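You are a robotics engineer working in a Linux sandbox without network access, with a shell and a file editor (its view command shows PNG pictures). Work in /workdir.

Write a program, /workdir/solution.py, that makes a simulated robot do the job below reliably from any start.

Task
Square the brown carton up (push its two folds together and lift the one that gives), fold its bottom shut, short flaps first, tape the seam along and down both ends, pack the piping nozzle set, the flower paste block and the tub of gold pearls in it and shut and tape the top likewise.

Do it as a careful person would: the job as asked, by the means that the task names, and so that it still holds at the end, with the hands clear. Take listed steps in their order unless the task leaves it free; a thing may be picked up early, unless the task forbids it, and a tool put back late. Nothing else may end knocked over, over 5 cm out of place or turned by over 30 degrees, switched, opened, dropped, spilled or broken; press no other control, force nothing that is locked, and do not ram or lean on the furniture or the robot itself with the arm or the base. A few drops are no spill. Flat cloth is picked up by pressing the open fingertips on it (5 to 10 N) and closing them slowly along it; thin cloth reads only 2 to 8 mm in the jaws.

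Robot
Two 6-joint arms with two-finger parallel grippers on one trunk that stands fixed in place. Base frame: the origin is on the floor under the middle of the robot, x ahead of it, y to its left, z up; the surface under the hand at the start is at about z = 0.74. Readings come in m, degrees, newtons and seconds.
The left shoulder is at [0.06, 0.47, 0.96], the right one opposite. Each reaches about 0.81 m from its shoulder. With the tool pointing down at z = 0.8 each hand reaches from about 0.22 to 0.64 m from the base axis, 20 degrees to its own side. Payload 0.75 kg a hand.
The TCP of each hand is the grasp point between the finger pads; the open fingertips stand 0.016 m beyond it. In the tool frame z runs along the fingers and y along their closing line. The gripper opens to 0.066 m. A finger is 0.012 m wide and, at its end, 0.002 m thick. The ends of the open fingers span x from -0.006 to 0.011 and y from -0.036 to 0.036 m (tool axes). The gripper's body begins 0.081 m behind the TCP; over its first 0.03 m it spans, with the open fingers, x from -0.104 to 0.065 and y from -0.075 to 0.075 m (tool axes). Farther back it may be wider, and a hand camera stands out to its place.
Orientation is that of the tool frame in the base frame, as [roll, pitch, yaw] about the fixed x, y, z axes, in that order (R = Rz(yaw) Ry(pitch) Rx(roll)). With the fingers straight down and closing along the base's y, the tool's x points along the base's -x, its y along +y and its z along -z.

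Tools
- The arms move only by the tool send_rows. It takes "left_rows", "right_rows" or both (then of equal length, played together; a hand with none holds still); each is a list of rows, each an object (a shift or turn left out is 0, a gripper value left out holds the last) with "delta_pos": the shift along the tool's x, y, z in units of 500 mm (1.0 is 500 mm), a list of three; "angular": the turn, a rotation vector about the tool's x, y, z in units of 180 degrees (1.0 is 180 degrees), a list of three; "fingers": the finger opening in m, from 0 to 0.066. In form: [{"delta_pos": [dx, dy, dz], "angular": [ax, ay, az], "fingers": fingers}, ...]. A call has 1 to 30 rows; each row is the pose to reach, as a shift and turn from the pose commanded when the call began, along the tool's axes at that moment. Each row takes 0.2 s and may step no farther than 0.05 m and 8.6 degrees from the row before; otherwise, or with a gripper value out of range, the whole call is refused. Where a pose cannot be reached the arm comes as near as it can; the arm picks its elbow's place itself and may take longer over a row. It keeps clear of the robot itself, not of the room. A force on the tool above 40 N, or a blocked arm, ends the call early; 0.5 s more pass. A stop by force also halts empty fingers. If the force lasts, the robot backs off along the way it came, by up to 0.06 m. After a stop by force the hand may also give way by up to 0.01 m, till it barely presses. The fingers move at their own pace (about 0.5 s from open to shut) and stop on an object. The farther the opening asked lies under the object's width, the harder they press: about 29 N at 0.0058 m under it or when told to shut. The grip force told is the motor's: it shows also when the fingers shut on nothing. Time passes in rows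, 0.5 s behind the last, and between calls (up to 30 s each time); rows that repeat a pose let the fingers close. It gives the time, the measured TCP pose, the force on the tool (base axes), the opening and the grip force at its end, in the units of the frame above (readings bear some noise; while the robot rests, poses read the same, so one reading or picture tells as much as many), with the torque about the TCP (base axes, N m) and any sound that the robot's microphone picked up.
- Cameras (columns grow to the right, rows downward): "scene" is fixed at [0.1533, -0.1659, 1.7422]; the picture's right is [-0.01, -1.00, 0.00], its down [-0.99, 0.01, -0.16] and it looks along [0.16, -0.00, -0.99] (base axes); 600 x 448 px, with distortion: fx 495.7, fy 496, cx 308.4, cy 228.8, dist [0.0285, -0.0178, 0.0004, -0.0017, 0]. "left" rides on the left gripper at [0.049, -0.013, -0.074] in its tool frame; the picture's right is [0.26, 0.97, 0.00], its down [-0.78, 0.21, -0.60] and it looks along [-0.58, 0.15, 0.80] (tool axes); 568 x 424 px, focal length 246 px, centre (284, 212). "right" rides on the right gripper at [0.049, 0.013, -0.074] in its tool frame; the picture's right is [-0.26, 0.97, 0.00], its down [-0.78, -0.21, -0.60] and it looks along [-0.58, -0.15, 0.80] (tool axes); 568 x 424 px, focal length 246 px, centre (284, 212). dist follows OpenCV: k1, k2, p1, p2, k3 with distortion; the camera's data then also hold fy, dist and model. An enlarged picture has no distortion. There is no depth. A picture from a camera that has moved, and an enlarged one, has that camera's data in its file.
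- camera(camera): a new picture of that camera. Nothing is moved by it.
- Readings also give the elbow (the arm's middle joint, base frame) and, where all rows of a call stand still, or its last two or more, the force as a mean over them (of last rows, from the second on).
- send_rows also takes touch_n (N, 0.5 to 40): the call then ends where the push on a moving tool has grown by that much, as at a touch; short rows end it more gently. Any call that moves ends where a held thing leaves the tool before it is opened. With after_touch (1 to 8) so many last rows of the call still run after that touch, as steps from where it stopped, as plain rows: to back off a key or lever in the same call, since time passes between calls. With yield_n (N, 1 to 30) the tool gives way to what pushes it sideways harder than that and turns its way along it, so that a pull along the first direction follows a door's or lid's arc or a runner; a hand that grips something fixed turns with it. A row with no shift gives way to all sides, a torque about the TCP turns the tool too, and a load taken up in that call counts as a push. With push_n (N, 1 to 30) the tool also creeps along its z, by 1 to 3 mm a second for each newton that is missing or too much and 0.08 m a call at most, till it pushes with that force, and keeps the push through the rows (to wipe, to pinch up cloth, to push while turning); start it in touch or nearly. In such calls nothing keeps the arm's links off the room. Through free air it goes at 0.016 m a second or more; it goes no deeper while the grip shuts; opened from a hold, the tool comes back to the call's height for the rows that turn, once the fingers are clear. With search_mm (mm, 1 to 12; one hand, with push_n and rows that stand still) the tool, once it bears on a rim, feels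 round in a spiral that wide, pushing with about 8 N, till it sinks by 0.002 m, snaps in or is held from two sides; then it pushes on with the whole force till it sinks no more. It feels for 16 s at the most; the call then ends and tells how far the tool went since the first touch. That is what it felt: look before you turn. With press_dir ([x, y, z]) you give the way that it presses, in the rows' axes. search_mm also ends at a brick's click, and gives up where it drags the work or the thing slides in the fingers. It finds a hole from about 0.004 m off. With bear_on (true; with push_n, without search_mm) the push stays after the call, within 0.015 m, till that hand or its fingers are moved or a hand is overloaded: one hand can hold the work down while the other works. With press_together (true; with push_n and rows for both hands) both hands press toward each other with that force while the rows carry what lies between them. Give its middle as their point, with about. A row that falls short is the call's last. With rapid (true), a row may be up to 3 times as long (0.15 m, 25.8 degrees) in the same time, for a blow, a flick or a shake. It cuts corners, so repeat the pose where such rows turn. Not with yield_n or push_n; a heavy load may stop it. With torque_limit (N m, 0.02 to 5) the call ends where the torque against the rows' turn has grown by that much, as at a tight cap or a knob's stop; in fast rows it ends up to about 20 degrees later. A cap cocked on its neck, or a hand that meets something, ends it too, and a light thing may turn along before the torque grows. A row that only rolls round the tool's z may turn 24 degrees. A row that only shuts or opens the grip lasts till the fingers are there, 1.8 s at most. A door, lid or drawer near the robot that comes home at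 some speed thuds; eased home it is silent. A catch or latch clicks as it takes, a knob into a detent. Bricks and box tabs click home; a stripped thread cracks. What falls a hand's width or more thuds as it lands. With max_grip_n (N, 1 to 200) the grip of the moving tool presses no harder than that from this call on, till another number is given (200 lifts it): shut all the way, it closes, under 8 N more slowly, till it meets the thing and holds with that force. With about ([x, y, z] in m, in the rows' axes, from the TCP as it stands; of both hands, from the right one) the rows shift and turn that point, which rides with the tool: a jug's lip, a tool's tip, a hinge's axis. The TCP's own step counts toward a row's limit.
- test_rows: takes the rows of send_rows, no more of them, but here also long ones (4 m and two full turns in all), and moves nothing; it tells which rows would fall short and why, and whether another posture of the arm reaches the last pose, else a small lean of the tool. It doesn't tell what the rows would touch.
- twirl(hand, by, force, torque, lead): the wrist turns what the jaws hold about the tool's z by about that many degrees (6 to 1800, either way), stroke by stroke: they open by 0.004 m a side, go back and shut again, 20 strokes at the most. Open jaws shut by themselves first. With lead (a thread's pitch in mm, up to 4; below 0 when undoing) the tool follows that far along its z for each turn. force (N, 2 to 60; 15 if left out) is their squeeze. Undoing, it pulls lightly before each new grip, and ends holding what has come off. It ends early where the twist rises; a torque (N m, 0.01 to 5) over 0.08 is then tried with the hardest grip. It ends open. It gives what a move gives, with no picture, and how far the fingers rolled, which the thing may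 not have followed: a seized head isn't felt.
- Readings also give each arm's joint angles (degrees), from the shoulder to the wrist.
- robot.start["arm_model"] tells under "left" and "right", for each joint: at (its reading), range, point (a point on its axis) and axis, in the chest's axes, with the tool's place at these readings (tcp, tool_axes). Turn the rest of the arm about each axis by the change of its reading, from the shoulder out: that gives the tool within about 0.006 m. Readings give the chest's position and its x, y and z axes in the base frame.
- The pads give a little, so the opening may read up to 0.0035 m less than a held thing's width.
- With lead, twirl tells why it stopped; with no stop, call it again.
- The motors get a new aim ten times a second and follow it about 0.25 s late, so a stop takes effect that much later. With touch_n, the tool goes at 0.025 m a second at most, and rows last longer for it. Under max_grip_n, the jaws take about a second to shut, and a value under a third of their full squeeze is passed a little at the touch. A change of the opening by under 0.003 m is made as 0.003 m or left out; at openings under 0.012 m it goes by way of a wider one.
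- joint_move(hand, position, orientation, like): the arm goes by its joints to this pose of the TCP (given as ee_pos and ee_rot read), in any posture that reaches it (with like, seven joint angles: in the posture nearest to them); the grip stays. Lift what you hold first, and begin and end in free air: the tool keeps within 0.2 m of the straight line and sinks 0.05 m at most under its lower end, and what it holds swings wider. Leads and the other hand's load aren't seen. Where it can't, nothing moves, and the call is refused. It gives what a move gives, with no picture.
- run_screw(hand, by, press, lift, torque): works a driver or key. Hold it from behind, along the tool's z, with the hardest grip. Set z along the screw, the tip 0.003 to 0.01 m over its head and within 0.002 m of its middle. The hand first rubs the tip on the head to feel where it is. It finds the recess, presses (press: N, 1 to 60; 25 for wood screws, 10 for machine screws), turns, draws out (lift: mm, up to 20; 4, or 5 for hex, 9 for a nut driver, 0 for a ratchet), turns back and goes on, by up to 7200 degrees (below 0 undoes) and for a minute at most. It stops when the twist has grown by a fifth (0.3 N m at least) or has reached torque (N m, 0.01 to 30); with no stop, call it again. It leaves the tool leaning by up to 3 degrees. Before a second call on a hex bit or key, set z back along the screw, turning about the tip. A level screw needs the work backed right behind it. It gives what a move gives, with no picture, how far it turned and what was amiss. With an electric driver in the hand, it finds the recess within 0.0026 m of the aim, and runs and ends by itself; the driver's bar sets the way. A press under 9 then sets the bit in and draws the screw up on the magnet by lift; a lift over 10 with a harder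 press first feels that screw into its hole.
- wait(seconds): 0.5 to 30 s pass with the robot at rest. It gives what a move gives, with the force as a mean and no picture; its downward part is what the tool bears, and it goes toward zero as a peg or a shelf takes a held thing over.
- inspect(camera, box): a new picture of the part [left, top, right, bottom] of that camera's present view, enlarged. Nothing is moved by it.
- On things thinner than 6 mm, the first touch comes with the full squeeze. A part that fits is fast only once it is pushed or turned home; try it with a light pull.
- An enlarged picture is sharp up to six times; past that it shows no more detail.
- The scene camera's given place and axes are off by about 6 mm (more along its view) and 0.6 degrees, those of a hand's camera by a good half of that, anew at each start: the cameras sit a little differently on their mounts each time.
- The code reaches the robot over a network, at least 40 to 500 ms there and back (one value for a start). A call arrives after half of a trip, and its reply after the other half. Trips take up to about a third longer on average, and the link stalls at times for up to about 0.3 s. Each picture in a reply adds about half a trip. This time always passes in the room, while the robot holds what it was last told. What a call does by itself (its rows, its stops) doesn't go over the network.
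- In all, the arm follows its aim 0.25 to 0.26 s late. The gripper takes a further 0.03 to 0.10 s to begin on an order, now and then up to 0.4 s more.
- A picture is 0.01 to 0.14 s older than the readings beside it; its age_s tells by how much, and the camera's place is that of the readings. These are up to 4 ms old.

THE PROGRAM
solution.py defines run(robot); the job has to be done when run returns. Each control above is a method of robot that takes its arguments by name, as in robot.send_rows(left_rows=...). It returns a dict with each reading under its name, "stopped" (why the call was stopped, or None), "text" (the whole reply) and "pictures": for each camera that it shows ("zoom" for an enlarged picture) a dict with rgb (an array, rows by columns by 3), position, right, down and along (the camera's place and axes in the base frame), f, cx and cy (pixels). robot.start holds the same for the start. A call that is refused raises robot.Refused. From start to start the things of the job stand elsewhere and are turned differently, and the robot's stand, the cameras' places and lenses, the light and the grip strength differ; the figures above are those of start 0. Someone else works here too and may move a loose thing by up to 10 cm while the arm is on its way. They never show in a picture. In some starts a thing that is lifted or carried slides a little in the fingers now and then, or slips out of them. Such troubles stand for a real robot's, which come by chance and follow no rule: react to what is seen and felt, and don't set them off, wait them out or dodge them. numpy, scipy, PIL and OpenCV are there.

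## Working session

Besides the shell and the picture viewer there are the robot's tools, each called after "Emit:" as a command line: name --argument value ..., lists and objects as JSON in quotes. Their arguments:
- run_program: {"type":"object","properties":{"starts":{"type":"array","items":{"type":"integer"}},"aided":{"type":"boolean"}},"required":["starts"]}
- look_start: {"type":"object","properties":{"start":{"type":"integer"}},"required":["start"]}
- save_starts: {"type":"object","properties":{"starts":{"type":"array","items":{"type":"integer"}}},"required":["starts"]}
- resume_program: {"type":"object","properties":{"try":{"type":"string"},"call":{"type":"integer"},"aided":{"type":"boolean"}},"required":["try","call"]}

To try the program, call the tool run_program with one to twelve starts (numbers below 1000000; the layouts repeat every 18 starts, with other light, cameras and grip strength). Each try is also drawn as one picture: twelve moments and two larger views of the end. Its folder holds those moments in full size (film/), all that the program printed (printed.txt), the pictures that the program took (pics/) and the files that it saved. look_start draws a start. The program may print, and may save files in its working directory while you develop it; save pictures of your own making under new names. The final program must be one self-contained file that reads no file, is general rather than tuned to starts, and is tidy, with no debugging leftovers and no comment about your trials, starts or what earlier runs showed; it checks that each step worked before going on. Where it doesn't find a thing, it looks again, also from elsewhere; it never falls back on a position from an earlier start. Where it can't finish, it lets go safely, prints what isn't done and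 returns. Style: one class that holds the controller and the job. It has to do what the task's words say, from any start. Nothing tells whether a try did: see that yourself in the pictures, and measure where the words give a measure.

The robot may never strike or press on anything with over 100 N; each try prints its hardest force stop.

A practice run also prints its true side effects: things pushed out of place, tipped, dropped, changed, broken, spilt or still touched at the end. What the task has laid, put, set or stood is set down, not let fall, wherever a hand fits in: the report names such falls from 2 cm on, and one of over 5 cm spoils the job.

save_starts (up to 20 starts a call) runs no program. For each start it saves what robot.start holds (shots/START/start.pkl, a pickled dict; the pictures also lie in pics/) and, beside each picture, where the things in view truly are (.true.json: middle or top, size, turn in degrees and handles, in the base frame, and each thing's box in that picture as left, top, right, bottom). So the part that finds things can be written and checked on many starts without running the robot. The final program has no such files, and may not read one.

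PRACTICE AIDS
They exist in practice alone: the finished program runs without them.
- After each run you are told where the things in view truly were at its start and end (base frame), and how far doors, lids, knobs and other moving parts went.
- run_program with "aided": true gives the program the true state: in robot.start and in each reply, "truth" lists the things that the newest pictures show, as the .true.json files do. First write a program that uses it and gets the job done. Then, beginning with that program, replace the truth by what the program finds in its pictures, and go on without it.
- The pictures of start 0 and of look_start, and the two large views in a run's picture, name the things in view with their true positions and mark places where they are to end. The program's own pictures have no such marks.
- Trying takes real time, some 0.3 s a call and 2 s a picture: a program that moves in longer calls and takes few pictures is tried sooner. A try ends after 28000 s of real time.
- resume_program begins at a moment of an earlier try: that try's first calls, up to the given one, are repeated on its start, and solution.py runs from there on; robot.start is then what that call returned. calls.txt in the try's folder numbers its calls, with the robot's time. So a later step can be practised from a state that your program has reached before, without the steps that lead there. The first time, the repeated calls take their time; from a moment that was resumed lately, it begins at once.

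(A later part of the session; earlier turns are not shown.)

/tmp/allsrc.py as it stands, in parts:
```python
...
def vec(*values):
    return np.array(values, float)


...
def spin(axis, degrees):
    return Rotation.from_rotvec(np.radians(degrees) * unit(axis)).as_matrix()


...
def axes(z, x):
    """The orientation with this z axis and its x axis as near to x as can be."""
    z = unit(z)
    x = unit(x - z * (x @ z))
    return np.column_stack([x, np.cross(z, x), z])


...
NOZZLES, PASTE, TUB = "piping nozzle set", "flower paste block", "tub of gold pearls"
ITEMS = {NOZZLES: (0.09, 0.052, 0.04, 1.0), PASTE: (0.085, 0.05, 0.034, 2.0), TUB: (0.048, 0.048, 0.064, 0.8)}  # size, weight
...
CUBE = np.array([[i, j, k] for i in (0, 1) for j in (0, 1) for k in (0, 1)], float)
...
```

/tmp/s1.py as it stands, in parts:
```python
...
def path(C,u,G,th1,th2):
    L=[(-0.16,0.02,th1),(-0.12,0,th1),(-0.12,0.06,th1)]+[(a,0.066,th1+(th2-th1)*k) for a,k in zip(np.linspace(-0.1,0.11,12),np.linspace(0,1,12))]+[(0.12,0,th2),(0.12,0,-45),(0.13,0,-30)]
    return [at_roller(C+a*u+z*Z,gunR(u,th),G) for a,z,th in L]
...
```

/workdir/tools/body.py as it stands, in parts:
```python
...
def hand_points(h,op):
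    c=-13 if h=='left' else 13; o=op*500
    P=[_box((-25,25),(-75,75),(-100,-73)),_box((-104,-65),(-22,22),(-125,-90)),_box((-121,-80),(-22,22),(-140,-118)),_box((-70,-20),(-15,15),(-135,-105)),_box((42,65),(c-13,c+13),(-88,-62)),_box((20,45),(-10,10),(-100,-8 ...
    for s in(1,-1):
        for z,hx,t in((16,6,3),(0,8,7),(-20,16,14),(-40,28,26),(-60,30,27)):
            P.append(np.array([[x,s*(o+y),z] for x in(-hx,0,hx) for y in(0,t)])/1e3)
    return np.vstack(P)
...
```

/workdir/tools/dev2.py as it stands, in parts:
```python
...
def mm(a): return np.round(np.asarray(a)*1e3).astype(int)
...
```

View /workdir/out/m.png

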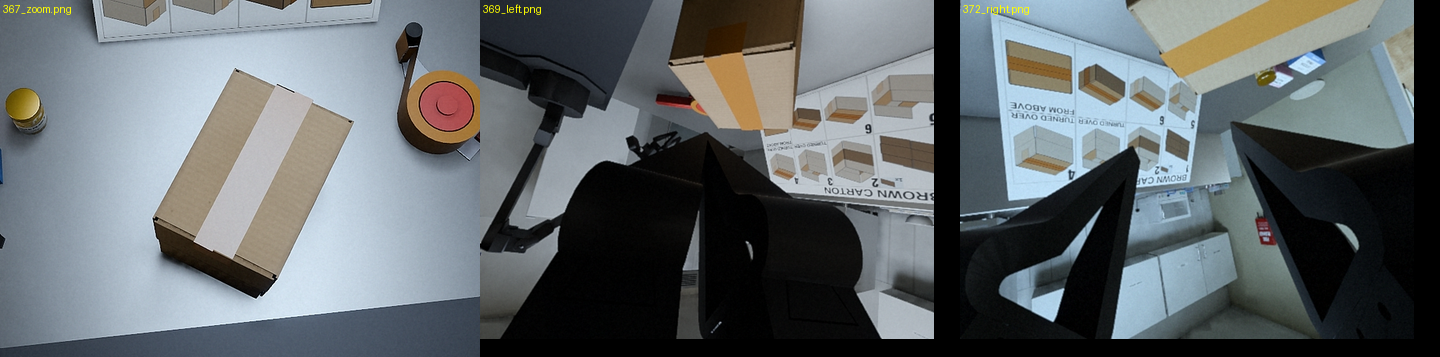

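```bash
cd /workdir
cat x/f1.py src/d_survey.py src/e_items.py src/f_square.py x/g1.py x/g3.py tools/clr.py
```

```text
def item_R(long_axis,lean):
    """tool x along the item, leaning towards the camera's side"""
    return axes(-Z*cosd(lean)-long_axis*sind(lean),long_axis)
def park(b,name,to):
    t=b.truth[name]; c=vec(*t['centre']); top=t['foot_top_z'][1]; a=heading(t['yaw']); a=a*np.sign(a@vec(-1,1,0))
    R=item_R(a,5); p=level(c)+(top-0.003)*Z
    b.go(left=Goal(p+0.12*Z,R,OPEN),by_joints=True); b.go(left=Goal(p+0.04*Z,R)); b.rep('left'); b.pic('left')
    b.go(left=Goal(p,R),step=0.012); b.rep('left'); b.grip('left',0); b.rep('left')
    b.load['left']=(1.0,ZERO); R2=item_R(Y,5); q=vec(*to,p[2])
    b.go(left=Goal(p+0.08*Z,R),step=0.02); b.rep('left'); b.go(left=[Goal(q+0.08*Z,R2),Goal(q+0.02*Z,R2)],step=0.02); b.go(left=Goal(q,R2),step=0.008); b.rep('left')
    b.load['left']=(0,ZERO); b.grip('left',OPEN); b.go(left=Goal(q+0.1*Z,R2)); b.pic(); b.tr(True)
def run(robot):
    b=Dev(robot,STATE); box=b.tbox(Carton(vec(.374,-.03,ON_FLAPS),U(67))); box=Carton(level(box.centre)+ON_FLAPS*Z,box.u)
    b.go(left=Goal(vec(.35,.3,1.1),item_R(-X,10)),right=Goal(vec(.33,-.4,1.05),axes(-Z+Y,-X),0.0),by_joints=True)
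    park(b,'piping nozzle set',(0.47,0.37)); b.mark('a')
    def pads(box,gap=0.0,up=0.0,F=0.0,tilt=0.0,roll=0.0,f=None):
        o={}
        for h,s in SIDE.items():
            n=s*box.v; R=spin(box.v,roll)@axes(-n*cosd(tilt)-Z*sind(tilt),box.u)
            o[h]=tip_goal(box.at(0,0,up)+(HALF_WIDTH+CARD+gap)*n,R,f,-F*n)
        return o
    def mv(*L,**k):
        b.go(**{h:[l[h] for l in L] for h in HANDS},**k)
    def show(): b.rep(*HANDS); b.pic(); b.tr()
    T=dict(tilt=45,f=0.0)
    mv(pads(box,0.05,0.12,**T),by_joints=True); mv(pads(box,0.04,0.035,**T),pads(box,0.012,0.035,**T)); mv(pads(box,0.002,0.035,7,**T),step=0.006); show()
    to=Carton(vec(0.345,0.02,ON_FLAPS),U(88))
    mv(pads(box,0.002,0.05,7,**T),pads(to,0.002,0.05,7,**T),pads(to,0.002,0.033,7,**T),step=0.012,turn=4); b.rep(*HANDS)
    mv(pads(to,0.002,0.033,0,**T),pads(to,0.03,0.035,0,**T),step=0.012)
    box=b.tbox(to); box=Carton(level(box.centre)+0.831*Z,box.u); b.mark('b')
    mv(pads(box,0.03,0.01,f=0.05),pads(box,0.012,0,f=0.05),step=0.02); b.settle(*HANDS); b.rep(*HANDS); b.zoom(box.at(0,0.2,0),0.13)
    mv(pads(box,0.002,0,8),step=0.006); show()
    mv(pads(box,0.002,0.085,8),step=0.015); show()
    mv(*[pads(box,0.002,0.085,8,roll=r) for r in range(10,91,10)],turn=5); show()
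    mv(*[pads(box,0.002,0.085,8,roll=r) for r in range(100,181,10)],turn=5); show()
    mv(pads(box,0.002,0.02,8,roll=180),step=0.015); mv(pads(box,0.002,-0.003,8,roll=180),step=0.006); show()
    mv(pads(box,0.002,0,0,roll=180),pads(box,0.03,0.005,0,roll=180),pads(box,0.06,0.15,0,roll=180),step=0.015); show(); b.mark('c')

    # ------------------------------------------------------------ survey

    def find_flat(self, corrected=True):
        """The flat carton as (x, y, bearing) of its front wall, and the picture that shows it best."""
        middle, turn = best_rectangle(self.look() if corrected else self.snap("scene"), TABLE + 0.01, 0.36, 0.25, range(15, 150, 3))
        middle = middle + TABLE * Z
        view = self.look("scene", middle, 0.23) if corrected else self.snap_close(middle, 0.23)
        flat, _, share = fit_outline(view, flat_shape, np.r_[(middle + 0.075 * heading(turn))[:2], turn], vec(0.02, 0.02, 5), (25, 8, 3))
        if share < 0.3:
            raise Setback("the flat carton is not seen")
        return flat, view

    def calibrate(self):
        """Learns the offsets of joints and cameras by looking at the flat carton from several sides."""
        flat, view = self.find_flat(corrected=False)
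        middle, shots = vec(*flat[:2], TABLE + 0.005) - 0.075 * heading(flat[2]), [(view, "scene", None)]
        for h in HANDS:
            for angles in SURVEY:
                self.go(**{h: looking_at(h, middle, *angles)}, by_joints=True, rest=1)
                self.trim[h] = self.trim[h] + 0.4 * (self.model[h] - self.joints(h))
                shots.append((self.snap(h), h, self.read_joints(h)))
            self.rest(h)
        again = fit_outline(self.snap_close(middle, 0.23), flat_shape, flat, vec(0.02, 0.02, 5), (8, 3))
        if again[2] < 0.3 or (np.abs(again[0] - flat) > (0.002, 0.002, 0.7)).any():
            raise Setback("the carton was moved during the survey")
        errors, flat, shares = solve_errors(shots, flat)
        self.shares = shares
        if min(np.sum(np.array(shares[k:k + 4]) > 0.2) for k in (1, 5)) < 3:
            raise Setback("the survey's pictures do not agree")
        for h in HANDS:
            self.model[h] = self.model[h] + errors[h][:6] - self.errors[h][:6]
            self.want[h] = Goal(*forward(h, self.model[h])[:2])
        self.errors = errors
        return flat

    def find_lying(self, guess):
        """The carton on its front wall: x, y and bearing of that wall, and the shear."""
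        view = self.look("scene", vec(*guess[:2], TABLE + 0.08), 0.24)
        start = rough_place(view, lying_shape, guess, range(-24, 25, 6))
        lying, _, self.share = fit_outline(view, lying_shape, start, vec(0.02, 0.02, 5, 20), (20, 8, 3), 2.5)
        if self.share < 0.45:
            raise Setback("the opened carton is not seen")
        return lying

    def find_carton(self, guess):
        """The standing carton, near where it is expected and with its flaps about as they are believed to be."""
        box, self.share = fit_carton(self.look("scene", guess.centre, 0.22), guess)
        if self.share < 0.4:
            raise Setback("the carton is not seen")
        return box

    # ------------------------------------------------------------ the three things

    def grasp_at(self, point, along, lean, tilt=0):
        return Goal(point, axes(-Z, along) @ spin(Y, lean) @ spin(X, tilt), OPEN)

    def park(self, name, place):
        """Sets a thing aside, its length along y."""
        item = self.find_item(name)
        height = TABLE + ITEMS[name][2] - 0.002
        ways = [heading(a) for a in range(0, 360, 30)] if item.along is None else [item.along, -item.along]
        options = []
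        for along, lean, tilt, raised in product(ways, (0, 12, -12, 25, -25, 35, -35, 43, -43), (0, 7, -7, 12, -12), (0, 0.005)):
            hold = self.grasp_at(level(item.centre) + (height + raised) * Z, along, lean, tilt)
            for way in (ways if item.along is None else (Y, -Y)):
                down = self.grasp_at(vec(*place, height + raised), way, lean)._replace(fingers=None)
                if workable("left", hold, 0.008) and workable("left", down):
                    roll = inverse("left", *hold[:2])[5], inverse("left", *down[:2])[5]
                    options.append((abs(lean) / 12 + abs(tilt) / 4 + raised / 0.004 + abs(roll[0] - roll[1]) / 2 + abs(roll[0]) / 4, hold, down))
        if not options:
            raise Setback(f"the {name} is out of reach")
        _, hold, down = min(options, key=lambda o: o[0])
        self.go(left=shifted(hold, 0.1 * Z), by_joints=True)
        self.go(left=shifted(hold, 0.035 * Z), rest=1)
        self.settle("left")
        self.note("above", "left")
        self.go(left=hold, step=0.012)
        self.note("at", "left")
        self.grip("left", 0)
        self.load["left"] = (ITEMS[name][3], ZERO)
        self.note("held", "left")
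        self.go(left=shifted(hold._replace(fingers=None), 0.09 * Z), step=0.02)
        self.go(left=shifted(down, 0.09 * Z), by_joints=True, step=0.025)
        self.go(left=shifted(down, 0.02 * Z), step=0.02)
        self.go(left=shifted(down, -0.002 * Z), step=0.008)
        self.load["left"] = (0.0, ZERO)
        self.grip("left", OPEN)
        self.go(left=shifted(down, 0.1 * Z))

    # ------------------------------------------------------------ squaring up

    def press_on_flat(self, hand, flat, spot, up=0.0, force=0.0):
        """Shut fingertips on a spot of the flat carton, leaning no more than the arm's reach asks."""
        u = heading(flat[2])
        point = vec(*flat[:2], TABLE + 0.008 + up) + spot[0] * u + spot[1] * np.cross(u, Z)
        way = outward(hand, point)
        tilt = np.degrees(np.arcsin(np.clip((np.linalg.norm(level(point - shoulder(hand))) - 0.5) / 0.22, 0, 0.67)))
        return tip_goal(point, leaning(-way, tilt, SIDE[hand] * np.cross(way, Z)), 0.0, -force * Z)

    def slide_flat(self, flat, target):
        """Draws the flat carton to the target under the fingertips; with one hand if the other cannot reach it."""
        spots = {}
        for h, along in (("left", 0.07), ("right", -0.18)):
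            for across in (0, 0.045, -0.045, 0.09, -0.09):
                if h not in spots and all(workable(h, self.press_on_flat(h, x, (along, across)), reach=0.565) for x in (flat, target)):
                    spots[h] = along, across
        if len(spots) < 2:
            spots, target = {"right": (-0.075, 0.0)}, np.r_[flat[:2] + 0.08 * unit(target[:2] - flat[:2]), flat[2]]

        def presses(x, up, force):
            return {h: self.press_on_flat(h, x, spot, up, force) for h, spot in spots.items()}

        start, end = (x[:2] - 0.075 * heading(x[2])[:2] for x in (flat, target))
        way = []
        for k in np.linspace(0, 1, 7)[1:]:
            turn = flat[2] + (target[2] - flat[2]) * k * k
            way.append(presses(np.r_[start + (end - start) * min(1, 1.5 * k) + 0.075 * heading(turn)[:2], turn], 0, 6))
        self.go(**presses(flat, 0.1, 0), by_joints=True)
        self.go(**presses(flat, 0.015, 0))
        self.go(**presses(flat, 0, 6), step=0.008)
        self.note("pressed", *spots)
        self.go_through(way, step=0.012, turn=4)
        self.note("slid", *spots)
        self.go_through([presses(target, 0.005, 0), presses(target, 0.1, 0)])

    def square(self, lying):
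        """Pushes the two folds together, lifts the right one, and bends the tube on so that it springs back square."""
        u, shear = heading(lying[2]), lying[3]
        v, left_fold = np.cross(u, Z), vec(*lying[:2], TABLE) + HALF_LENGTH * u

        def stop(push, gap=0.004, up=0.0, down=6.0):
            return tip_goal(left_fold + gap * u + up * Z, leaning(u, 42, -v), 0.0, -push * u - down * Z, TIP + 0.002 * Y)

        def lifter(angle, force=ZERO, gap=0.0, up=0.0):
            fold = left_fold + 2 * HALF_WIDTH * (sind(angle) * Z - cosd(angle) * u) - 2 * HALF_LENGTH * u
            below = np.interp(angle, (15, 70), (-0.002, 0.007))
            return tip_goal(fold - (CARD * sind(angle) + gap) * u + (up - below) * Z, leaning(-u, 13, -v), OPEN, force, TIP - OPEN / 2 * Y)

        def pushing(angle, push, down=3.0):
            diagonal = unit((HALF_LENGTH + HALF_WIDTH * cosd(angle)) * u - HALF_WIDTH * sind(angle) * Z)
            return {"left": stop(push, down=down), "right": lifter(angle, push * diagonal, up=floor)}

        self.go(stop(0, 0.008, 0.1, 0), lifter(shear, gap=0.012, up=0.1), by_joints=True)
        self.go(stop(0, 0.008, 0.012, 0), lifter(shear, gap=0.012, up=0.005), step=0.02)
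        floor = 0.0
        if shear < 8:
            self.go(stop(0, 0.008), lifter(0, -4 * Z, 0.012, -0.002), step=0.006, rest=1)
            floor = self.tip("right")[2] - TABLE
        else:
            self.go(stop(0, 0.008), step=0.006)
        left_fold = left_fold + ((self.tip("left") - left_fold) @ u - 0.004) * u
        self.go(right=lifter(shear, gap=0.012, up=floor), step=0.004)
        self.settle("right", within=0.0015)
        self.go(right=lifter(shear, gap=-0.006, up=floor), step=0.004)
        if shear < 8:
            self.go(**pushing(shear, 6, 6), step=0.005, firm=True)
            span = np.linalg.norm(self.tip("left") - self.tip("right"))
            for push in (14, 20, 24):
                self.go_through([pushing(10, 8, 5), pushing(10, push, 5), pushing(14, push), pushing(20, 9), pushing(35, 7)],
                                step=0.008, firm=True)
                self.show(push, span)
                if span - np.linalg.norm(self.tip("left") - self.tip("right")) > 0.009:
                    break
            else:
                self.go(**pushing(shear, 5), step=0.01)
                self.go(stop(0, 0.02, 0.005, 0), lifter(shear, gap=0.015))
                raise Setback("the fold did not give")
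        self.go_through([pushing(angle, 4) for angle in np.linspace(max(45, shear + 8), 102, 7)], step=0.014, firm=True)
        self.go(right=lifter(104, u - 4 * Z), left=stop(0, down=0), step=0.01)
        self.go(left=[stop(0, 0.03, 0.03, 0), stop(0, 0.12, 0.16, 0)], step=0.02)
        self.go(right=[lifter(angle, 0.5 * u - 4 * Z) for angle in (112, 120, 128)] + [lifter(136, -6 * Z)], step=0.012)
        self.call("wait", seconds=12)
        self.go(right=[lifter(angle, gap=up / 2, up=up) for angle, up in ((125, 0.004), (110, 0.008), (95, 0.015), (85, 0.04), (85, 0.08))], step=0.015)

    def stand_up(self, lying, box):
        """Pinches the roof's near flap, lets the tube hang from it, and stands it on its far end."""
        u, shear = heading(lying[2]), lying[3]
        v = np.cross(u, Z)
        hinge = vec(*lying[:2], TABLE + 1.5 * CARD) + 2 * HALF_WIDTH * (sind(shear) * Z - cosd(shear) * u) - LONG_HINGE * v + 0.02 * u

        def hand(point, u, slope, fingers=None):
            return Goal(point, axes((np.cross(u, Z) * sind(slope) - Z * cosd(slope)) * cosd(22) - u * sind(22), u), fingers)

        self.go(left=hand(hinge - 0.11 * v + 0.05 * Z, u, 50, OPEN), by_joints=True)
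        self.go(left=[hand(hinge - 0.1 * v + 0.012 * Z, u, 50), hand(hinge - 0.05 * v + 0.004 * Z, u, 50)], step=0.015)
        self.go(left=hand(hinge + 0.055 * (Z * cosd(55) - v * sind(55)), u, 55, 0.0), step=0.008, rest=3)
        self.check_pinch("left")
        down = box.on_flap(BACK, 0, 0.055, 0.02)
        self.go(left=[hand(vec(max(0.31, hinge[0]), hinge[1], 1.0), u, 38), hand(vec(max(0.345, hinge[0] + 0.03), hinge[1], 1.05), u, 20),
                      hand(down + 0.06 * Z, box.u, -8)], step=0.018, turn=5)
        self.go(left=[hand(down + 0.02 * Z, box.u, -8), hand(down - 0.002 * Z, box.u, -4)], step=0.01)
        self.check_pinch("left")
        self.let_go("left", box, BACK)
def run(robot):
    b=Dev(robot,STATE); b.wake()
    if b.dry:
        flat=b.tflat(); mid=vec(*flat[:2],0.745)-0.075*heading(flat[2])
        for h in HANDS:
            for a in SURVEY: b.go(**{h:looking_at(h,mid,*a)},by_joints=True)
            b.rest(h)
    else:
        flat=b.attempt(b.calibrate); b.pic(); print('cal',np.round(b.shares,1),np.round((flat-b.tflat())*[1e3,1e3,1],1),'trim',*[np.round(np.degrees(b.trim[h][1:3]),2) for h in HANDS])
    lx=b.truth['carton leaflet']['centre'][0] if 'carton leaflet' in b.truth else flat[0]+0.3
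    gy=b.truth['red tape gun']['centre'][1] if 'red tape gun' in b.truth else -0.45
    cx=max(0.335,lx-0.41); b.verbose=False
    for name,place in((PASTE,(cx+0.18,0.345)),(NOZZLES,(cx+0.10,0.345)),(TUB,(cx+0.17,0.25))): b.attempt(b.park,name,place,hands=['left'])
    b.rest('left'); b.pic(); print('park',*[(mm(vec(*b.truth[n]['centre'][:2])-p).tolist(),b.truth[n]['yaw']) for n,p in((PASTE,(cx+0.18,0.345)),(NOZZLES,(cx+0.10,0.345)),(TUB,(cx+0.17,0.25)))]); b.verbose=True; b.mark('a')
    target=vec(max(0.325,lx-0.37),max(-0.04,gy+0.39),90)
    for _ in range(2):
        if (np.abs(flat-target)<(0.025,0.025,8)).all(): break
        b.slide_flat(flat,target); b.rest(*HANDS); flat=target if b.dry else b.find_flat()[0]; print('slide',np.round((flat-target)*[1e3,1e3,1]),np.round((flat-b.tflat())*[1e3,1e3,1],1))
    b.mark('b')
    b.square(np.r_[flat,2]); b.rest(*HANDS); b.show('end',0); b.zoom(vec(*flat[:2],0.8),0.2); b.mark('c')
def run(robot):
    b=Dev(robot,STATE); flat=b.tflat() if b.dry else b.find_flat()[0]
    lx=b.truth['carton leaflet']['centre'][0]; box=Carton(vec(max(0.335,lx-0.42),-0.03,ON_FLAPS),U(50))
    b.square(np.r_[flat,2]); b.rest(*HANDS); lying=b.find_lying(np.r_[flat,87]); b.mark('c')
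    b.stand_up(lying,box); b.stand_by('left',box); box=b.find_carton(box); b.mark('d')
    box=b.start_fold(box); b.stand_by('right',box); box=b.find_carton(box); b.mark('e')
    b.pinch('right',box,FRONT); box=b.find_carton(box)
    box=b.fold_short(box,LEFT,150); b.stand_by('left',box); box=b.find_carton(box); b.mark('f')
    b.pinch('left',box,BACK); b.let_go('right',box,FRONT); b.stand_by('right',box); box=b.find_carton(box)
    box=b.fold_short(box,RIGHT,150); b.stand_by('right',box); box=b.find_carton(box); b.mark('g')
    box=b.fold_long(box); b.stand_by('right',box); box=b.find_carton(box); b.mark('h')
exec(open('/workdir/tools/env2.py').read())
sys.path.insert(0,'/workdir/tools')
from body import *
def U(g): return heading(g+90)
def blockdist(P,blocks):
    d=np.full(len(P),9.)
    for b in blocks:
        E=np.array([b[4]-b[0],b[2]-b[0],b[1]-b[0]]); L=np.linalg.norm(E,axis=1); t=(P-b[0])@(E/L[:,None]).T
        d=np.minimum(d,np.linalg.norm(np.maximum(np.maximum(-t,t-L),0),axis=1))
    return d
def bod(h,g,op=None):
    q=inverse(h,g.p,g.R); return body(globals(),h,q,(g.fingers or 0) if op is None else op),q
def clr(name,h,g,box=None,other=None):
    B,q=bod(h,g); P,r,n=B; o=f"{name:14s}{h[0]} q{np.round(np.degrees(q)).astype(int)} st{stretch(h,g.p,g.R)*1e3:.0f} pl{plate(B)*1e3:.0f}"
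    if box is not None:
        loc=(P-g.p)@g.R; k=loc[:,2]<-0.05; o+=f" box{(blockdist(P[k],box if isinstance(box,list) else box.blocks())-r[k]).min()*1e3:.0f}"
    if other is not None: o+=f" arms{gap(B,bod('left' if h=='right' else 'right',other)[0])*1e3:.0f}"
    print(o)
```

```bash
cd /workdir && cat src/b_vision.py; cut -c1-220 runs/043*/printed.txt | tail -32
```

```text
# ---------------------------------------------------------------- pictures

# A picture with its camera: place, axes (right, down, along as columns) and lens.
View = namedtuple("View", "rgb p R f centre dist")


def view_of(picture):
    return View(np.asarray(picture["rgb"]), vec(*picture["position"]),
                np.column_stack([picture[k] for k in ("right", "down", "along")]).astype(float),
                vec(picture["f"], picture.get("fy", picture["f"])), vec(picture["cx"], picture["cy"]),
                vec(*picture.get("dist", np.zeros(5))))


def project(view, points):
    """Pixels (column, row) of points in the base frame."""
    local = (np.asarray(points) - view.p) @ view.R
    depth = np.maximum(local[..., 2], 0.01)
    x, y = local[..., 0] / depth, local[..., 1] / depth
    k1, k2, p1, p2, k3 = view.dist
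    r = np.minimum(x * x + y * y, 2.5)
    gain = 1 + r * (k1 + r * (k2 + r * k3))
    bent = np.stack([x * gain + 2 * p1 * x * y + p2 * (r + 2 * x * x), y * gain + p1 * (r + 2 * y * y) + 2 * p2 * x * y], -1)
    return bent * view.f + view.centre - 0.5


def sample(image, pixels):
    """Image values at pixels (n, m, 2); nan outside the picture."""
    pixels = np.asarray(pixels, np.float32)
    return cv2.remap(image, pixels[..., 0], pixels[..., 1], cv2.INTER_LINEAR,
                     borderMode=cv2.BORDER_CONSTANT, borderValue=(np.nan,) * 4)


def silhouette(view, solids, grow=1):
    """Mask of convex solids, each given by its corners."""
    mask = np.zeros((view.rgb.shape[0] * grow, view.rgb.shape[1] * grow), np.uint8)
    for corners in solids:
        pixels = np.clip((project(view, corners) + 0.5) * grow - 0.5, -9000, 9000)
        cv2.fillConvexPoly(mask, cv2.convexHull(np.round(pixels * 8).astype(np.int32)), 1, shift=3)
    return mask


def blanked(view, solids):
    """The view with these solids painted black."""
    return view._replace(rgb=view.rgb * (1 - silhouette(view, solids))[..., None])


CUBE = np.array([[i, j, k] for i in (0, 1) for j in (0, 1) for k in (0, 1)], float)
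CUBE_EDGES = [(i, j) for i in range(8) for j in range(i) if np.abs(CUBE[i] - CUBE[j]).sum() == 1]


def block(corner, a, b, c):
    """The eight corners of a block with these three edges."""
    return corner + CUBE @ np.array([a, b, c])


def arm_solids(hand, q):
    """Hulls round the gripper, the wrist and the two links of an arm."""
    p, R, points, _ = forward(hand, q)
    ball = (CUBE - 0.5) * 0.085
    return [p + (BODY * vec(1.08, 1.08, 1)) @ R.T] + [np.vstack([a + ball, b + ball]) for a, b in (
        (p - 0.12 * R[:, 2], points[3]), (points[3], points[2]), (points[2], points[1]))]


def outline(view, blocks, spacing=0.008):
    """Points on the blocks' joint outline: each as weights of the corners, and the outward normal in the picture."""
    corners = np.vstack(blocks)
    weights, ends = [], []
    for n, solid in enumerate(blocks):
        for i, j in CUBE_EDGES:
            count = int(np.linalg.norm(solid[i] - solid[j]) / spacing)
            for t in (np.arange(count) + 0.5) / max(count, 1):
                row = np.zeros(len(corners))
                row[[8 * n + i, 8 * n + j]] = 1 - t, t
                weights.append(row)
                ends.append(unit(solid[j] - solid[i]))
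    weights = np.array(weights)
    points = weights @ corners
    pixels = project(view, points)
    along = project(view, points + 0.001 * np.array(ends)) - pixels
    normals = along[:, ::-1] * [1, -1] / (np.linalg.norm(along, axis=1, keepdims=True) + 1e-9)
    mask = silhouette(view, blocks, 3).astype(np.float32)
    reach = np.array([-4, -0.8, 0.8, 4])[None, :, None]
    inside = sample(mask, (pixels[:, None] + reach * normals[:, None] + 0.5) * 3 - 0.5)
    outward = inside[:, :2].mean(1) - inside[:, 2:].mean(1)
    keep = np.abs(np.nan_to_num(outward)) > 0.85
    return weights[keep], normals[keep] * np.sign(outward[keep])[:, None]


def tints(view):
    """Lightness, warmth (red against blue) and greenness of each pixel."""
    rgb = cv2.GaussianBlur(view.rgb.astype(np.float32), (0, 0), 0.7) + 3
    return rgb.mean(2), np.log(rgb[..., 0] / rgb[..., 2]), np.log(rgb[..., 1] ** 2 / (rgb[..., 0] * rgb[..., 2]))


def card_map(view, expected):
    """+1 where the picture shows brown card, -1 where it shows the grey table, 0 for anything else, nan if blanked."""
    light, warm, green = tints(view)
    light = light / np.percentile(light, 75)
    near = cv2.dilate(expected, np.ones((81, 81), np.uint8)) > 0
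    grey = np.percentile(warm[(light > 0.35) & near], 15) if ((light > 0.35) & near).any() else 0
    seed = (expected > 0) & (light > 0.1) & (warm > grey + 0.15)
    if seed.sum() < 50:
        return np.zeros_like(light)
    card = min(np.median(warm[seed]), grey + 0.5)
    score = np.clip((warm - (card + grey) / 2) / (0.35 * (card - grey)), -1, 1)
    gaudy = (light > 0.45) & ((warm > card + 1.3 * (card - grey)) | (np.abs(green - np.median(green[near])) > 0.3))
    score[gaudy | ((light < 0.3) & (score < 1))] = 0
    return np.where(view.rgb.any(2), score, np.nan).astype(np.float32)


def find_edges(score, pixels, normals, reach, window=4):
    """How far along each normal the card really ends; nan where no clear edge is seen."""
    steps = np.arange(-reach - window, reach + window + 0.25, 0.5)
    profile = np.nan_to_num(sample(score, pixels[:, None] + steps[None, :, None] * normals[:, None]))
    total = np.c_[np.zeros(len(profile)), np.cumsum(profile, 1)]
    n = 2 * window
    inner, outer = (total[:, n:-n] - total[:, :-2 * n]) / n, (total[:, 2 * n:] - total[:, n:-n]) / n
    places = steps[n - 1:-n] + 0.25
    best = np.argmax(inner - outer - 0.2 * np.abs(places) / reach, 1)
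    rows = np.arange(len(best))
    a, b = inner[rows, best], outer[rows, best]
    return np.where((a > 0.5) & (b < -0.4), places[best] + (a + b) * window / 2 * 0.5, np.nan)


def fit_outline(view, shape, guess, spread, reaches, slack=1.5):
    """Fits the parameters of shape(parameters), a list of blocks, to the edge of the card in the picture.
    Returns them, the matched edge points, and the share of the visible outline that was confirmed."""
    x = np.array(guess, float)
    score = card_map(view, silhouette(view, shape(x)))
    for reach in reaches:
        blocks = shape(x)
        weights, normals = outline(view, blocks)
        pixels = project(view, weights @ np.vstack(blocks))
        off = find_edges(score, pixels, normals, reach) if len(pixels) else np.zeros(0)
        found = np.isfinite(off)
        if found.sum() < 12:
            return x, None, 0.0
        match = weights[found], pixels[found] + off[found, None] * normals[found], normals[found]
        x = least_squares(lambda x: np.r_[edge_errors(view, shape(x), match), (x - guess) / spread], x,
                          loss="soft_l1", f_scale=max(0.4, reach / 8), x_scale=spread, max_nfev=12).x
    return x, match, np.sum(np.abs(edge_errors(view, shape(x), match)) < slack) / max(40, np.isfinite(sample(score, pixels[None])).sum())


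def edge_errors(view, blocks, match):
    weights, targets, normals = match
    return ((project(view, weights @ np.vstack(blocks)) - targets) * normals).sum(1)


GRID = 0.004
GROUND = np.stack(np.meshgrid(np.arange(0.06, 0.98, GRID), np.arange(-0.84, 0.66, GRID), [0.0], indexing="ij"), -1)[:, :, 0]


def from_above(view, image, height):
    """An image laid out on the level at this height: rows along x, columns along y; nan where unseen."""
    points = GROUND + height * Z
    ahead = (points - view.p) @ view.R[:, 2] > 0.03
    return np.where(ahead, sample(image, project(view, points)), np.nan)


def colours(view):
    """Lightness, warmth and greenness of each pixel, against those of the grey table."""
    light, warm, green = tints(view)
    light = light / np.percentile(light, 75)
    lit = light > 0.35
    plain = lit & (np.hypot(warm - np.percentile(warm[lit], 35), green - np.median(green[lit])) < 0.12)
    return light, np.where(light > 0.04, warm - np.median(warm[plain]), 0), np.where(light > 0.04, green - np.median(green[plain]), 0)


def best_rectangle(view, height, length, width, turns):
    """Where a brown rectangle of this size lies on that level: its middle and the direction of its length."""
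    score = np.nan_to_num(from_above(view, card_score(view), height))
    offsets = np.stack(np.meshgrid(*[np.arange(-62, 63) * GRID] * 2, [0.0], indexing="ij"), -1)[:, :, 0]
    results = []
    for turn in turns:
        beyond = np.maximum(np.abs(offsets @ heading(turn)) - length / 2, np.abs(offsets @ heading(turn + 90)) - width / 2)
        template = np.where(beyond < 0, 1, np.where(beyond < 0.02, -1, 0)).astype(np.float32)
        response = cv2.filter2D(score.astype(np.float32), -1, template, borderType=cv2.BORDER_CONSTANT)
        results.append((response.max(), turn, GROUND[np.unravel_index(response.argmax(), response.shape)]))
    _, turn, middle = max(results, key=lambda r: r[0])
    return middle, turn


def card_score(view):
    """+1 for brown card, -1 for other lit things, 0 for dark ones."""
    light, warm, green = colours(view)
    card = np.where(light > 0.4, (warm > 0.17) & (warm < 0.95) & (np.abs(green) < 0.2), warm > 0.25)
    return np.where(card | (light > 0.3), 2.0 * card - 1, 0).astype(np.float32)


def rough_place(view, shape, guess, turns, within=0.13):
    """Shifts and turns shape(x, y, bearing, ...) till its silhouette covers the card in the picture best."""
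    small = view._replace(rgb=view.rgb[::4, ::4], f=view.f / 4, centre=view.centre / 4)
    score = cv2.resize(card_score(view), small.rgb.shape[1::-1], interpolation=cv2.INTER_AREA)
    middle = np.vstack(shape(guess)).mean(0)
    gain = (project(small, middle + 0.01 * np.array([X, Y])) - project(small, middle)).T / 0.01
    reach = int(within * np.abs(gain).max())
    padded, results = np.pad(score, reach), []
    for turn in turns:
        x = np.r_[guess[:2], guess[2] + turn, guess[3:]]
        mask = silhouette(small, shape(x))
        response = cv2.matchTemplate(padded, 2.0 * mask.astype(np.float32) - cv2.dilate(mask, np.ones((9, 9), np.uint8)), cv2.TM_CCORR)
        row, column = np.unravel_index(response.argmax(), response.shape)
        x[:2] += np.linalg.solve(gain, vec(column, row) - reach)
        results.append((response.max(), x))
    return max(results, key=lambda r: r[0])[1]


def fit_carton(view, guess):
    """The standing carton that fits the picture best, and the share of its outline that was confirmed."""
    def carton(x):
        return Carton(vec(x[0], x[1], guess.centre[2]), heading(x[2]), tuple(x[4:]), x[3])

    def shape(x):
        return carton(x).blocks()

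    start = rough_place(view, shape, np.r_[guess.centre[:2], bearing(guess.u), guess.shear, guess.flaps], range(-24, 25, 6))
    x, _, share = fit_outline(view, shape, start, vec(0.02, 0.02, 5, 2, 1, 1, 1, 1), (20, 10, 5, 3), 2.5)
    return carton(x), share
230 L p[340 258 863] e[ 2 -1  6] a[-0. -1. -1.] F[ 0  0 -6] o51.2 q[ 37   7 121   1  45 -17]
232 L p[470 370 781] e[ 0 -1  4] a[-1. -0.  0.] F[1 0 4] o51.2 q[ 11  30 104   8  45 -84]
   T BB=90 BT=4 FB=90 LB=90 LW=88 RB=90 gun[ 440 -515  769]y29t0 ock[458 254 757]y19t0 rls[557 218 772]y-65t0 set[469 370 760]y-89t0 ton[341 -99 866]y-23t90
MARK a 235 t413
238 L p[414  56 916] e[2 2 4] a[-0.  0.  1.] F[-4 15  2] o0.0 q[35 35 78 50 66 -8]
238 R p[ 343 -116  912] e[ 2 -1 -1] a[-0. -0. -0.] F[ -8 -14   2] o0.0 q[ 45   7 125  70  16   5]
   T BB=90 BT=5 FB=90 LB=90 LW=88 RB=90 ton[345 -99 866]y-23t90
240 L p[351 112 914] e[0 1 3] a[-0.  0.  1.] F[2 9 3] o0.0 q[ 36  14 114  62  41 -10]
240 R p[346 -72 910] e[2 0 0] a[ 0.  1. -1.] F[ 1 -9  3] o0.0 q[ 42  16 111  63  35  -3]
   T BB=90 BT=5 FB=90 LB=90 LW=88 RB=90 ton[343 -57 866]y0t90
MARK b 242 t424
244 L p[348 126 831] e[-2 -1  0] a[ 0. -0. -1.] F[ 1 -1  3] o50.4 q[ 26  46 121 114  84 -78]
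244 R p[342 -88 829] e[-6 -1 -2] a[-1.  0.  1.] F[ 1  0 -4] o50.2 q[ 33  47 118 121  82 -77]
247 L p[352 117 833] e[1 1 2] a[-0. -0.  0.] F[-4 13  6] o50.6 q[ 28  46 120 116  84 -78]
247 R p[349 -78 833] e[ 1 -1  2] a[-0. -0. -0.] F[ -3 -12   4] o50.0 q[ 34  47 116 123  81 -76]
   T BB=90 BT=4 FB=90 LB=90 LW=88 RB=90 ton[349 -61 866]y0t90
249 L p[344 115 917] e[-6 -1  1] a[ 0. -0. -1.] F[ 4  6 -4] o50.4 q[ 28  30 125 114  79 -67]
249 R p[344 -78 910] e[-5 -2 -5] a[-1. -0.  1.] F[ 5 -5 -9] o50.4 q[ 34  32 121 120  75 -68]
   T BB=90 BT=4 FB=90 LB=90 LW=88 RB=90 ton[342 -64 944]y0t88
251 L p[352 121 915] e[4 5 2] a[ 0. -0.  1.] F[2 9 0] o50.4 q[ 27  30 125 115  79  22]
251 R p[340 -78 912] e[-6 -1 -2] a[-0.  0.  1.] F[ 1 -8 -2] o50.4 q[ 34  32 122 121  76  22]
   T BB=90 BT=4 FB=90 LB=90 LW=88 ton[372 -59 936]y-91t103
253 L p[341 115 921] e[-5 -2  5] a[-0. -1. -1.] F[ 2  8 -2] o50.6 q[ 29  29 126 115  79 111]
253 R p[352 -86 911] e[ 8 -9 -5] a[-1. -0. -2.] F[  7  -7 -10] o50.4 q[ 33  32 123 122  75 111]
   T BB=90 BT=8 FB=90 LB=90 LW=88 RB=90 ton[373 -66 900]y-159t97
256 L p[344 116 831] e[-1  0  3] a[-0. -1. -1.] F[-5 14  7] o50.8 q[ 28  47 120 117  84 101]
256 R p[354 -86 825] e[11 -9 -3] a[-1. -0. -2.] F[ -1 -15   0] o50.6 q[ 33  48 117 124  81 102]
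   T BB=90 BT=8 FB=90 LB=90 LW=88 RB=90 ton[377 -64 813]y-158t97
258 L p[342 175 981] e[-4  1  0] a[ 0. -1. -1.] F[ 6 -2 -5] o50.4 q[ 18  16 131 104  81 122]
258 R p[ 338 -136  980] e[-4 -2 -1] a[-1. -0.  1.] F[ 4  3 -4] o50.2 q[ 26  16 130 111  76 121]
   T BB=90 BT=5 FB=90 LB=90 LW=88 RB=90 ton[366 -62 792]y-163t90
MARK c 259 t447
```

```bash
cd /workdir && cat tools/body.py; cat tools/env2.py; cat src/b_w_calib.py
```

```text
import numpy as np
def _box(x,y,z,d=12):
    g=[np.linspace(a,b,max(2,int((b-a)/d)+1)) for a,b in(x,y,z)]; P=np.stack(np.meshgrid(*g,indexing='ij'),-1)
    m=np.ones(P.shape[:3],bool); m[1:-1,1:-1,1:-1]=False; return P[m]/1e3
def hand_points(h,op):
    c=-13 if h=='left' else 13; o=op*500
    P=[_box((-25,25),(-75,75),(-100,-73)),_box((-104,-65),(-22,22),(-125,-90)),_box((-121,-80),(-22,22),(-140,-118)),_box((-70,-20),(-15,15),(-135,-105)),_box((42,65),(c-13,c+13),(-88,-62)),_box((20,45),(-10,10),(-100,-82)),_box((-22,22),(-28,28),(-200,-100))]
    for s in(1,-1):
        for z,hx,t in((16,6,3),(0,8,7),(-20,16,14),(-40,28,26),(-60,30,27)):
            P.append(np.array([[x,s*(o+y),z] for x in(-hx,0,hx) for y in(0,t)])/1e3)
    return np.vstack(P)
def body(G,h,q,op):
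    p,R,J,_=G['forward'](h,q); H=hand_points(h,op)@R.T+p; t=np.linspace(0,1,14)[:,None]
    A=np.vstack([J[1]+(J[2]-J[1])*t,J[2]+(J[3]-J[2])*t]); return np.vstack([H,A]),np.r_[np.zeros(len(H)),np.full(14,.04),np.full(14,.032)],len(H)
def gap(a,b):
    from scipy.spatial.distance import cdist
    return (cdist(a[0],b[0])-a[1][:,None]-b[1][None]).min()
def plate(a):
    P,r,n=a; P,r=np.vstack([P[:n],P[n+8:]]),np.r_[r[:n],r[n+8:]]
    return (np.hypot(np.maximum(P[:,0]-0.174,0),np.maximum(P[:,2]-0.86,0))-r).min()
import glob,json,pickle,os,sys
open('/tmp/allsrc.py','w').write(''.join(open(_f).read() for _f in sorted(glob.glob('/workdir/src/[a-y]_*.py')))); exec(compile(open('/tmp/allsrc.py').read(),'/tmp/allsrc.py','exec'))
from PIL import Image
np.set_printoptions(precision=4,suppress=True,linewidth=220)
def mm(a): return np.round(np.asarray(a)*1e3).astype(int)
def loadpic(path):
    c=json.load(open(path.replace('.png','.json'))); c['rgb']=np.array(Image.open(path).convert('RGB')); return c
def loadview(path): return view_of(loadpic(path))
def loadlog(run): return pickle.load(open(f'/workdir/runs/{run}/log.pkl','rb'))
def truth_of(log):
    T={}
    for l in log:
        if l[1] in('camera','inspect'):
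            for t in l[3] or []: T.setdefault(t['name'].replace('brown carton ',''),t)
    return T
def flat_world(c,yaw):
    u=heading(yaw+180); R=np.column_stack([u,Z,np.cross(u,Z)]); o=level(c)+(TABLE+CARD)*Z+R@(HALF_WIDTH*vec(-cosd(2),sind(2),0))
    return [b@R.T+o for b in carton_blocks(2)]
def draw(view,pix,col=(0,255,0),k=2,im=None):
    im=cv2.resize(view.rgb,None,fx=k,fy=k,interpolation=cv2.INTER_CUBIC) if im is None else im
    for p in pix:
        if np.isfinite(p).all(): cv2.circle(im,tuple(np.round(((p+.5)*k-.5)*8).astype(int)),10,col,-1,cv2.LINE_AA,3)
    return im
def save(ims,ncol=2,path='/workdir/out/m.png'):
    h=max(i.shape[0] for i in ims); w=max(i.shape[1] for i in ims); o=np.zeros((h*((len(ims)+ncol-1)//ncol),w*ncol,3),np.uint8)
    for n,i in enumerate(ims): o[n//ncol*h:n//ncol*h+i.shape[0],n%ncol*w:n%ncol*w+i.shape[1]]=i
    Image.fromarray(o).save(path)
def shots(run):
    """(log entry, path) of each picture the program took"""
    L=[l for l in loadlog(run) if l[1] in('camera','inspect')]
    F=sorted((f for f in glob.glob(f'/workdir/runs/{run}/pics/*.png') if not os.path.basename(f).startswith('000')),key=lambda f:int(os.path.basename(f).split('_')[0]))
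    return list(zip(L,F[len(F)-len(L):] if len(F)>len(L) else F))

# ---------------------------------------------------------------- calibration

JOINT_SPREAD = np.radians([1.0, 0.6, 0.6, 2.5, 2.5, 3.5])
MOUNT_SPREAD = vec(0.0025, 0.0025, 0.0025, 0.004, 0.004, 0.004)
SCENE_SPREAD = vec(0.005, 0.005, 0.010, 0.007, 0.007, 0.007)

# Views for the calibration: which way the tool tilts, by how much, and its roll.
SURVEY = [(-30, 65, 150), (-90, 25, -30), (60, 45, 150), (30, 25, -30)]


def true_view(view, camera, q, errors):
    """A view with its camera where it truly is; q: the joint readings of the arm that carries it."""
    if camera == "scene":
        return view._replace(p=view.p + errors[:3], R=Rotation.from_rotvec(errors[3:]).as_matrix() @ view.R)
    (p0, R0), (p, R) = forward(camera, q)[:2], forward(camera, q + errors[:6])[:2]
    return view._replace(p=p + R @ (R0.T @ (view.p - p0) + errors[6:9]),
                         R=R @ Rotation.from_rotvec(errors[9:]).as_matrix() @ R0.T @ view.R)


def solve_errors(shots, flat):
    """Finds the offsets of the joints and cameras from pictures (view, camera, joints) of the flat carton.
    Returns them, the carton's place, and for each picture the share of the outline that agrees."""
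    spread = np.r_[0.02, 0.02, 3, SCENE_SPREAD, JOINT_SPREAD, MOUNT_SPREAD, JOINT_SPREAD, MOUNT_SPREAD]
    guess = np.r_[flat[:3], np.zeros(30)]
    parts = {"scene": slice(3, 9), "left": slice(9, 21), "right": slice(21, 33)}
    x = guess

    def errors_of(x, matches):
        blocks = flat_shape(x)
        return [edge_errors(true_view(*shot, x[parts[shot[1]]]), blocks, m[1]) if m[2] > 0.2 else np.zeros(0)
                for shot, m in zip(shots, matches)]

    for slack, reaches in ((1.0, (45, 25, 10, 4, 2)), (0.3, (15, 5, 2)), (0.05, (3, 2))):
        matches, blocks = [], flat_shape(x)
        for shot in shots:
            view = true_view(*shot, x[parts[shot[1]]])
            matches.append(fit_outline(
                view, lambda d: [(b - view.p) @ Rotation.from_rotvec(d[3:]).as_matrix() + view.p + d[:3] for b in blocks],
                np.zeros(6), slack * vec(0.02, 0.02, 0.02, 0.1, 0.1, 0.1), reaches))
        x = least_squares(lambda x: np.r_[0.4 * np.concatenate(errors_of(x, matches)), 0.4 * (x - guess) / spread], x,
                          loss="cauchy" if slack < 1 else "soft_l1", f_scale=0.5, x_scale=spread, max_nfev=25).x
    shares = [m[2] * np.mean(np.abs(e) < 1.5) if len(e) else 0.0 for m, e in zip(matches, errors_of(x, matches))]
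    return {camera: x[part] for camera, part in parts.items()}, x[:3], shares
```

```bash
cd /workdir && cat > tools/packopt.py <<'E'
exec(open('/workdir/tools/env2.py').read())
sys.path.insert(0,'/workdir/tools')
from body import *
from scipy.optimize import differential_evolution
def clear(P):
    side=np.minimum(0.105-abs(P[:,0]),0.075-abs(P[:,1])); up=P[:,2]-0.173
    return np.where(up>0,np.hypot(up,np.maximum(side,0)),np.where(side>0,side,np.maximum(side,up))).min()
def pose(name,u,v,yaw,lean,tilt,off,drop,g=0.0,pitch=0):
    L,W,H,_=ITEMS[name]; I=spin(Z,yaw)@spin(X,tilt)@spin(Y,pitch); C=(CUBE-0.5)*vec(L,W,H)@I.T
    c=vec(u,v,drop-C[:,2].min()); R=I@axes(-Z,X)@spin(Y,lean); p=c+I@vec(off,0,H/2+g)
    return p,R,C+c
if __name__=='__main__':
  for name,drop,g,tmax in((PASTE,0.003,-0.002,25),(PASTE,0.012,0.002,25),(NOZZLES,0.012,0.002,25),(TUB,0.008,0.002,5)):
    HP=hand_points('left',ITEMS[name][1]+0.008)
    for U0,V0 in (((0,None),(0.03,None),(0.055,None)) if name!=TUB else ((0,0),(0,0.02),(0,0.04))):
        def f(x):
            p,R,C=pose(name,U0,x[0] if V0 is None else V0,*x[1:],drop,g); return -min(clear(HP@R.T+p),clear(C)+0.003 if name!=TUB else 1)
        r=differential_evolution(f,[(-0.03,0.03),(0,360),(-45,45),(-tmax,tmax),(-0.025,0.025) if name!=TUB else (-1e-4,1e-4)],seed=1,maxiter=40,popsize=20,tol=1e-3,polish=False)
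        print(name[:6],drop,U0,V0,'clear %.0f'%(-r.fun*1e3),np.round(r.x*[1e3,1,1,1,1e3]))
E
time python3 tools/packopt.py
```

```text
flower 0.003 0 None clear 1 [-17.  47. -35.  -1. -25.]
flower 0.003 0.03 None clear 3 [-24.  48. -25. -15. -22.]
flower 0.003 0.055 None clear 1 [-21. 135. -36.  -1. -17.]
flower 0.012 0 None clear 8 [ 23. 270. -34.   0. -19.]
flower 0.012 0.03 None clear 7 [ 18. 272. -34.   7. -25.]
flower 0.012 0.055 None clear 5 [-18. 117. -34. -11.  -8.]
piping 0.012 0 None clear 10 [ 19. 275. -31.   6. -18.]
piping 0.012 0.03 None clear 9 [-13.  96. -33.  -8. -23.]
piping 0.012 0.055 None clear 7 [-13. 102. -34. -17. -17.]
tub of 0.008 0 0 clear 7 [ 18. 117. -12.  -5.  -0.]
tub of 0.008 0 0.02 clear 13 [ 24. 295. -17.   3.  -0.]
tub of 0.008 0 0.04 clear 18 [ 11. 278. -26.   4.  -0.]
real	0m8.367s
user	0m7.844s
sys	0m0.193s
```

```bash
cd /workdir && cat > tools/packopt2.py <<'E'
exec(open('/workdir/tools/packopt.py').read().split("if __name__")[0])
def clear2(P,sp):
    a=np.radians(sp); out=[]
    for k,half,h0,ang in((0,0.105,0.094,0),(1,0.075,0.098,a)):
        x=abs(P[:,k])-half; z=P[:,2]-h0; r=x*np.sin(ang)+z*np.cos(ang); n=-(x*np.cos(ang)-z*np.sin(ang))
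        d=np.where(z<0,-x,np.where(r>0.075,np.hypot(r-0.075,np.maximum(n,0)) ,np.where(n>0,n,np.maximum(n,r-0.075))))
        out.append(d.min())
    return out
for sp in(20,30):
  for name,drop,g,tmax,spots in((PASTE,0.002,-0.002,25,((0.03,-0.022),(0.045,-0.02),(0.056,-0.015),(0.062,0))),(TUB,0.002,-0.002,4,((0,-0.04),(0,0),(0,0.025),(0,0.04)))):
    HP=hand_points('left',ITEMS[name][1]+0.010)
    for U0,V0 in spots:
        def f(x,full=False):
            p,R,C=pose(name,U0,V0,*x,drop,g); c=clear2(HP@R.T+p,sp)+[clear(C)+0.008 if name!=TUB else 1,(HP@R.T+p)[:,2].min()]
            return c if full else -min(c)+abs(x[2])*0.0002+abs(x[3])*0.2+abs(x[0]-90)*0.00005
        r=differential_evolution(f,[(55,125),(-45,15),(-tmax,tmax),(-0.02,0.02) if name!=TUB else (-1e-4,1e-4)],seed=1,maxiter=40,popsize=20,tol=1e-3,polish=False)
        print(sp,name[:6],U0,V0,'clear',mm(f(r.x,True)),np.round(r.x*[1,1,1,1e3]))
E
time python3 tools/packopt2.py
```

```text
20 flower 0.03 -0.022 clear [12 12 12 17] [117. -24.  -0.   0.]
20 flower 0.045 -0.02 clear [13 13 13 16] [119. -28.  -8.  -0.]
20 flower 0.056 -0.015 clear [11 11 11 15] [120. -29. -14.  -0.]
20 flower 0.062 0 clear [ 5  5  5 14] [119. -20. -17.  -0.]
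20 tub of 0 -0.04 clear [  30   23 1000   47] [ 90. -26.  -0.   0.]
20 tub of 0 0 clear [  16   16 1000   47] [122. -11.  -1.  -0.]
20 tub of 0 0.025 clear [  21    8 1000   47] [116.   2.  -4.  -0.]
20 tub of 0 0.04 clear [  24    1 1000   47] [113.   8.  -4.  -0.]
30 flower 0.03 -0.022 clear [12 12 12 17] [117. -25.  -0.  -0.]
30 flower 0.045 -0.02 clear [13 13 13 16] [119. -28.  -8.   0.]
30 flower 0.056 -0.015 clear [12 12 12 14] [116. -25. -17.  -0.]
30 flower 0.062 0 clear [ 7  7  7 13] [114. -17. -20.   0.]
30 tub of 0 -0.04 clear [  30   24 1000   47] [ 90. -21.  -0.   0.]
30 tub of 0 0 clear [  20   20 1000   47] [118.  -7.  -1.  -0.]
30 tub of 0 0.025 clear [  20   13 1000   47] [112.   3.  -4.  -0.]
30 tub of 0 0.04 clear [  30    6 1000   47] [90. 11.  0. -0.]
real	0m9.579s
user	0m9.495s
sys	0m0.127s
```

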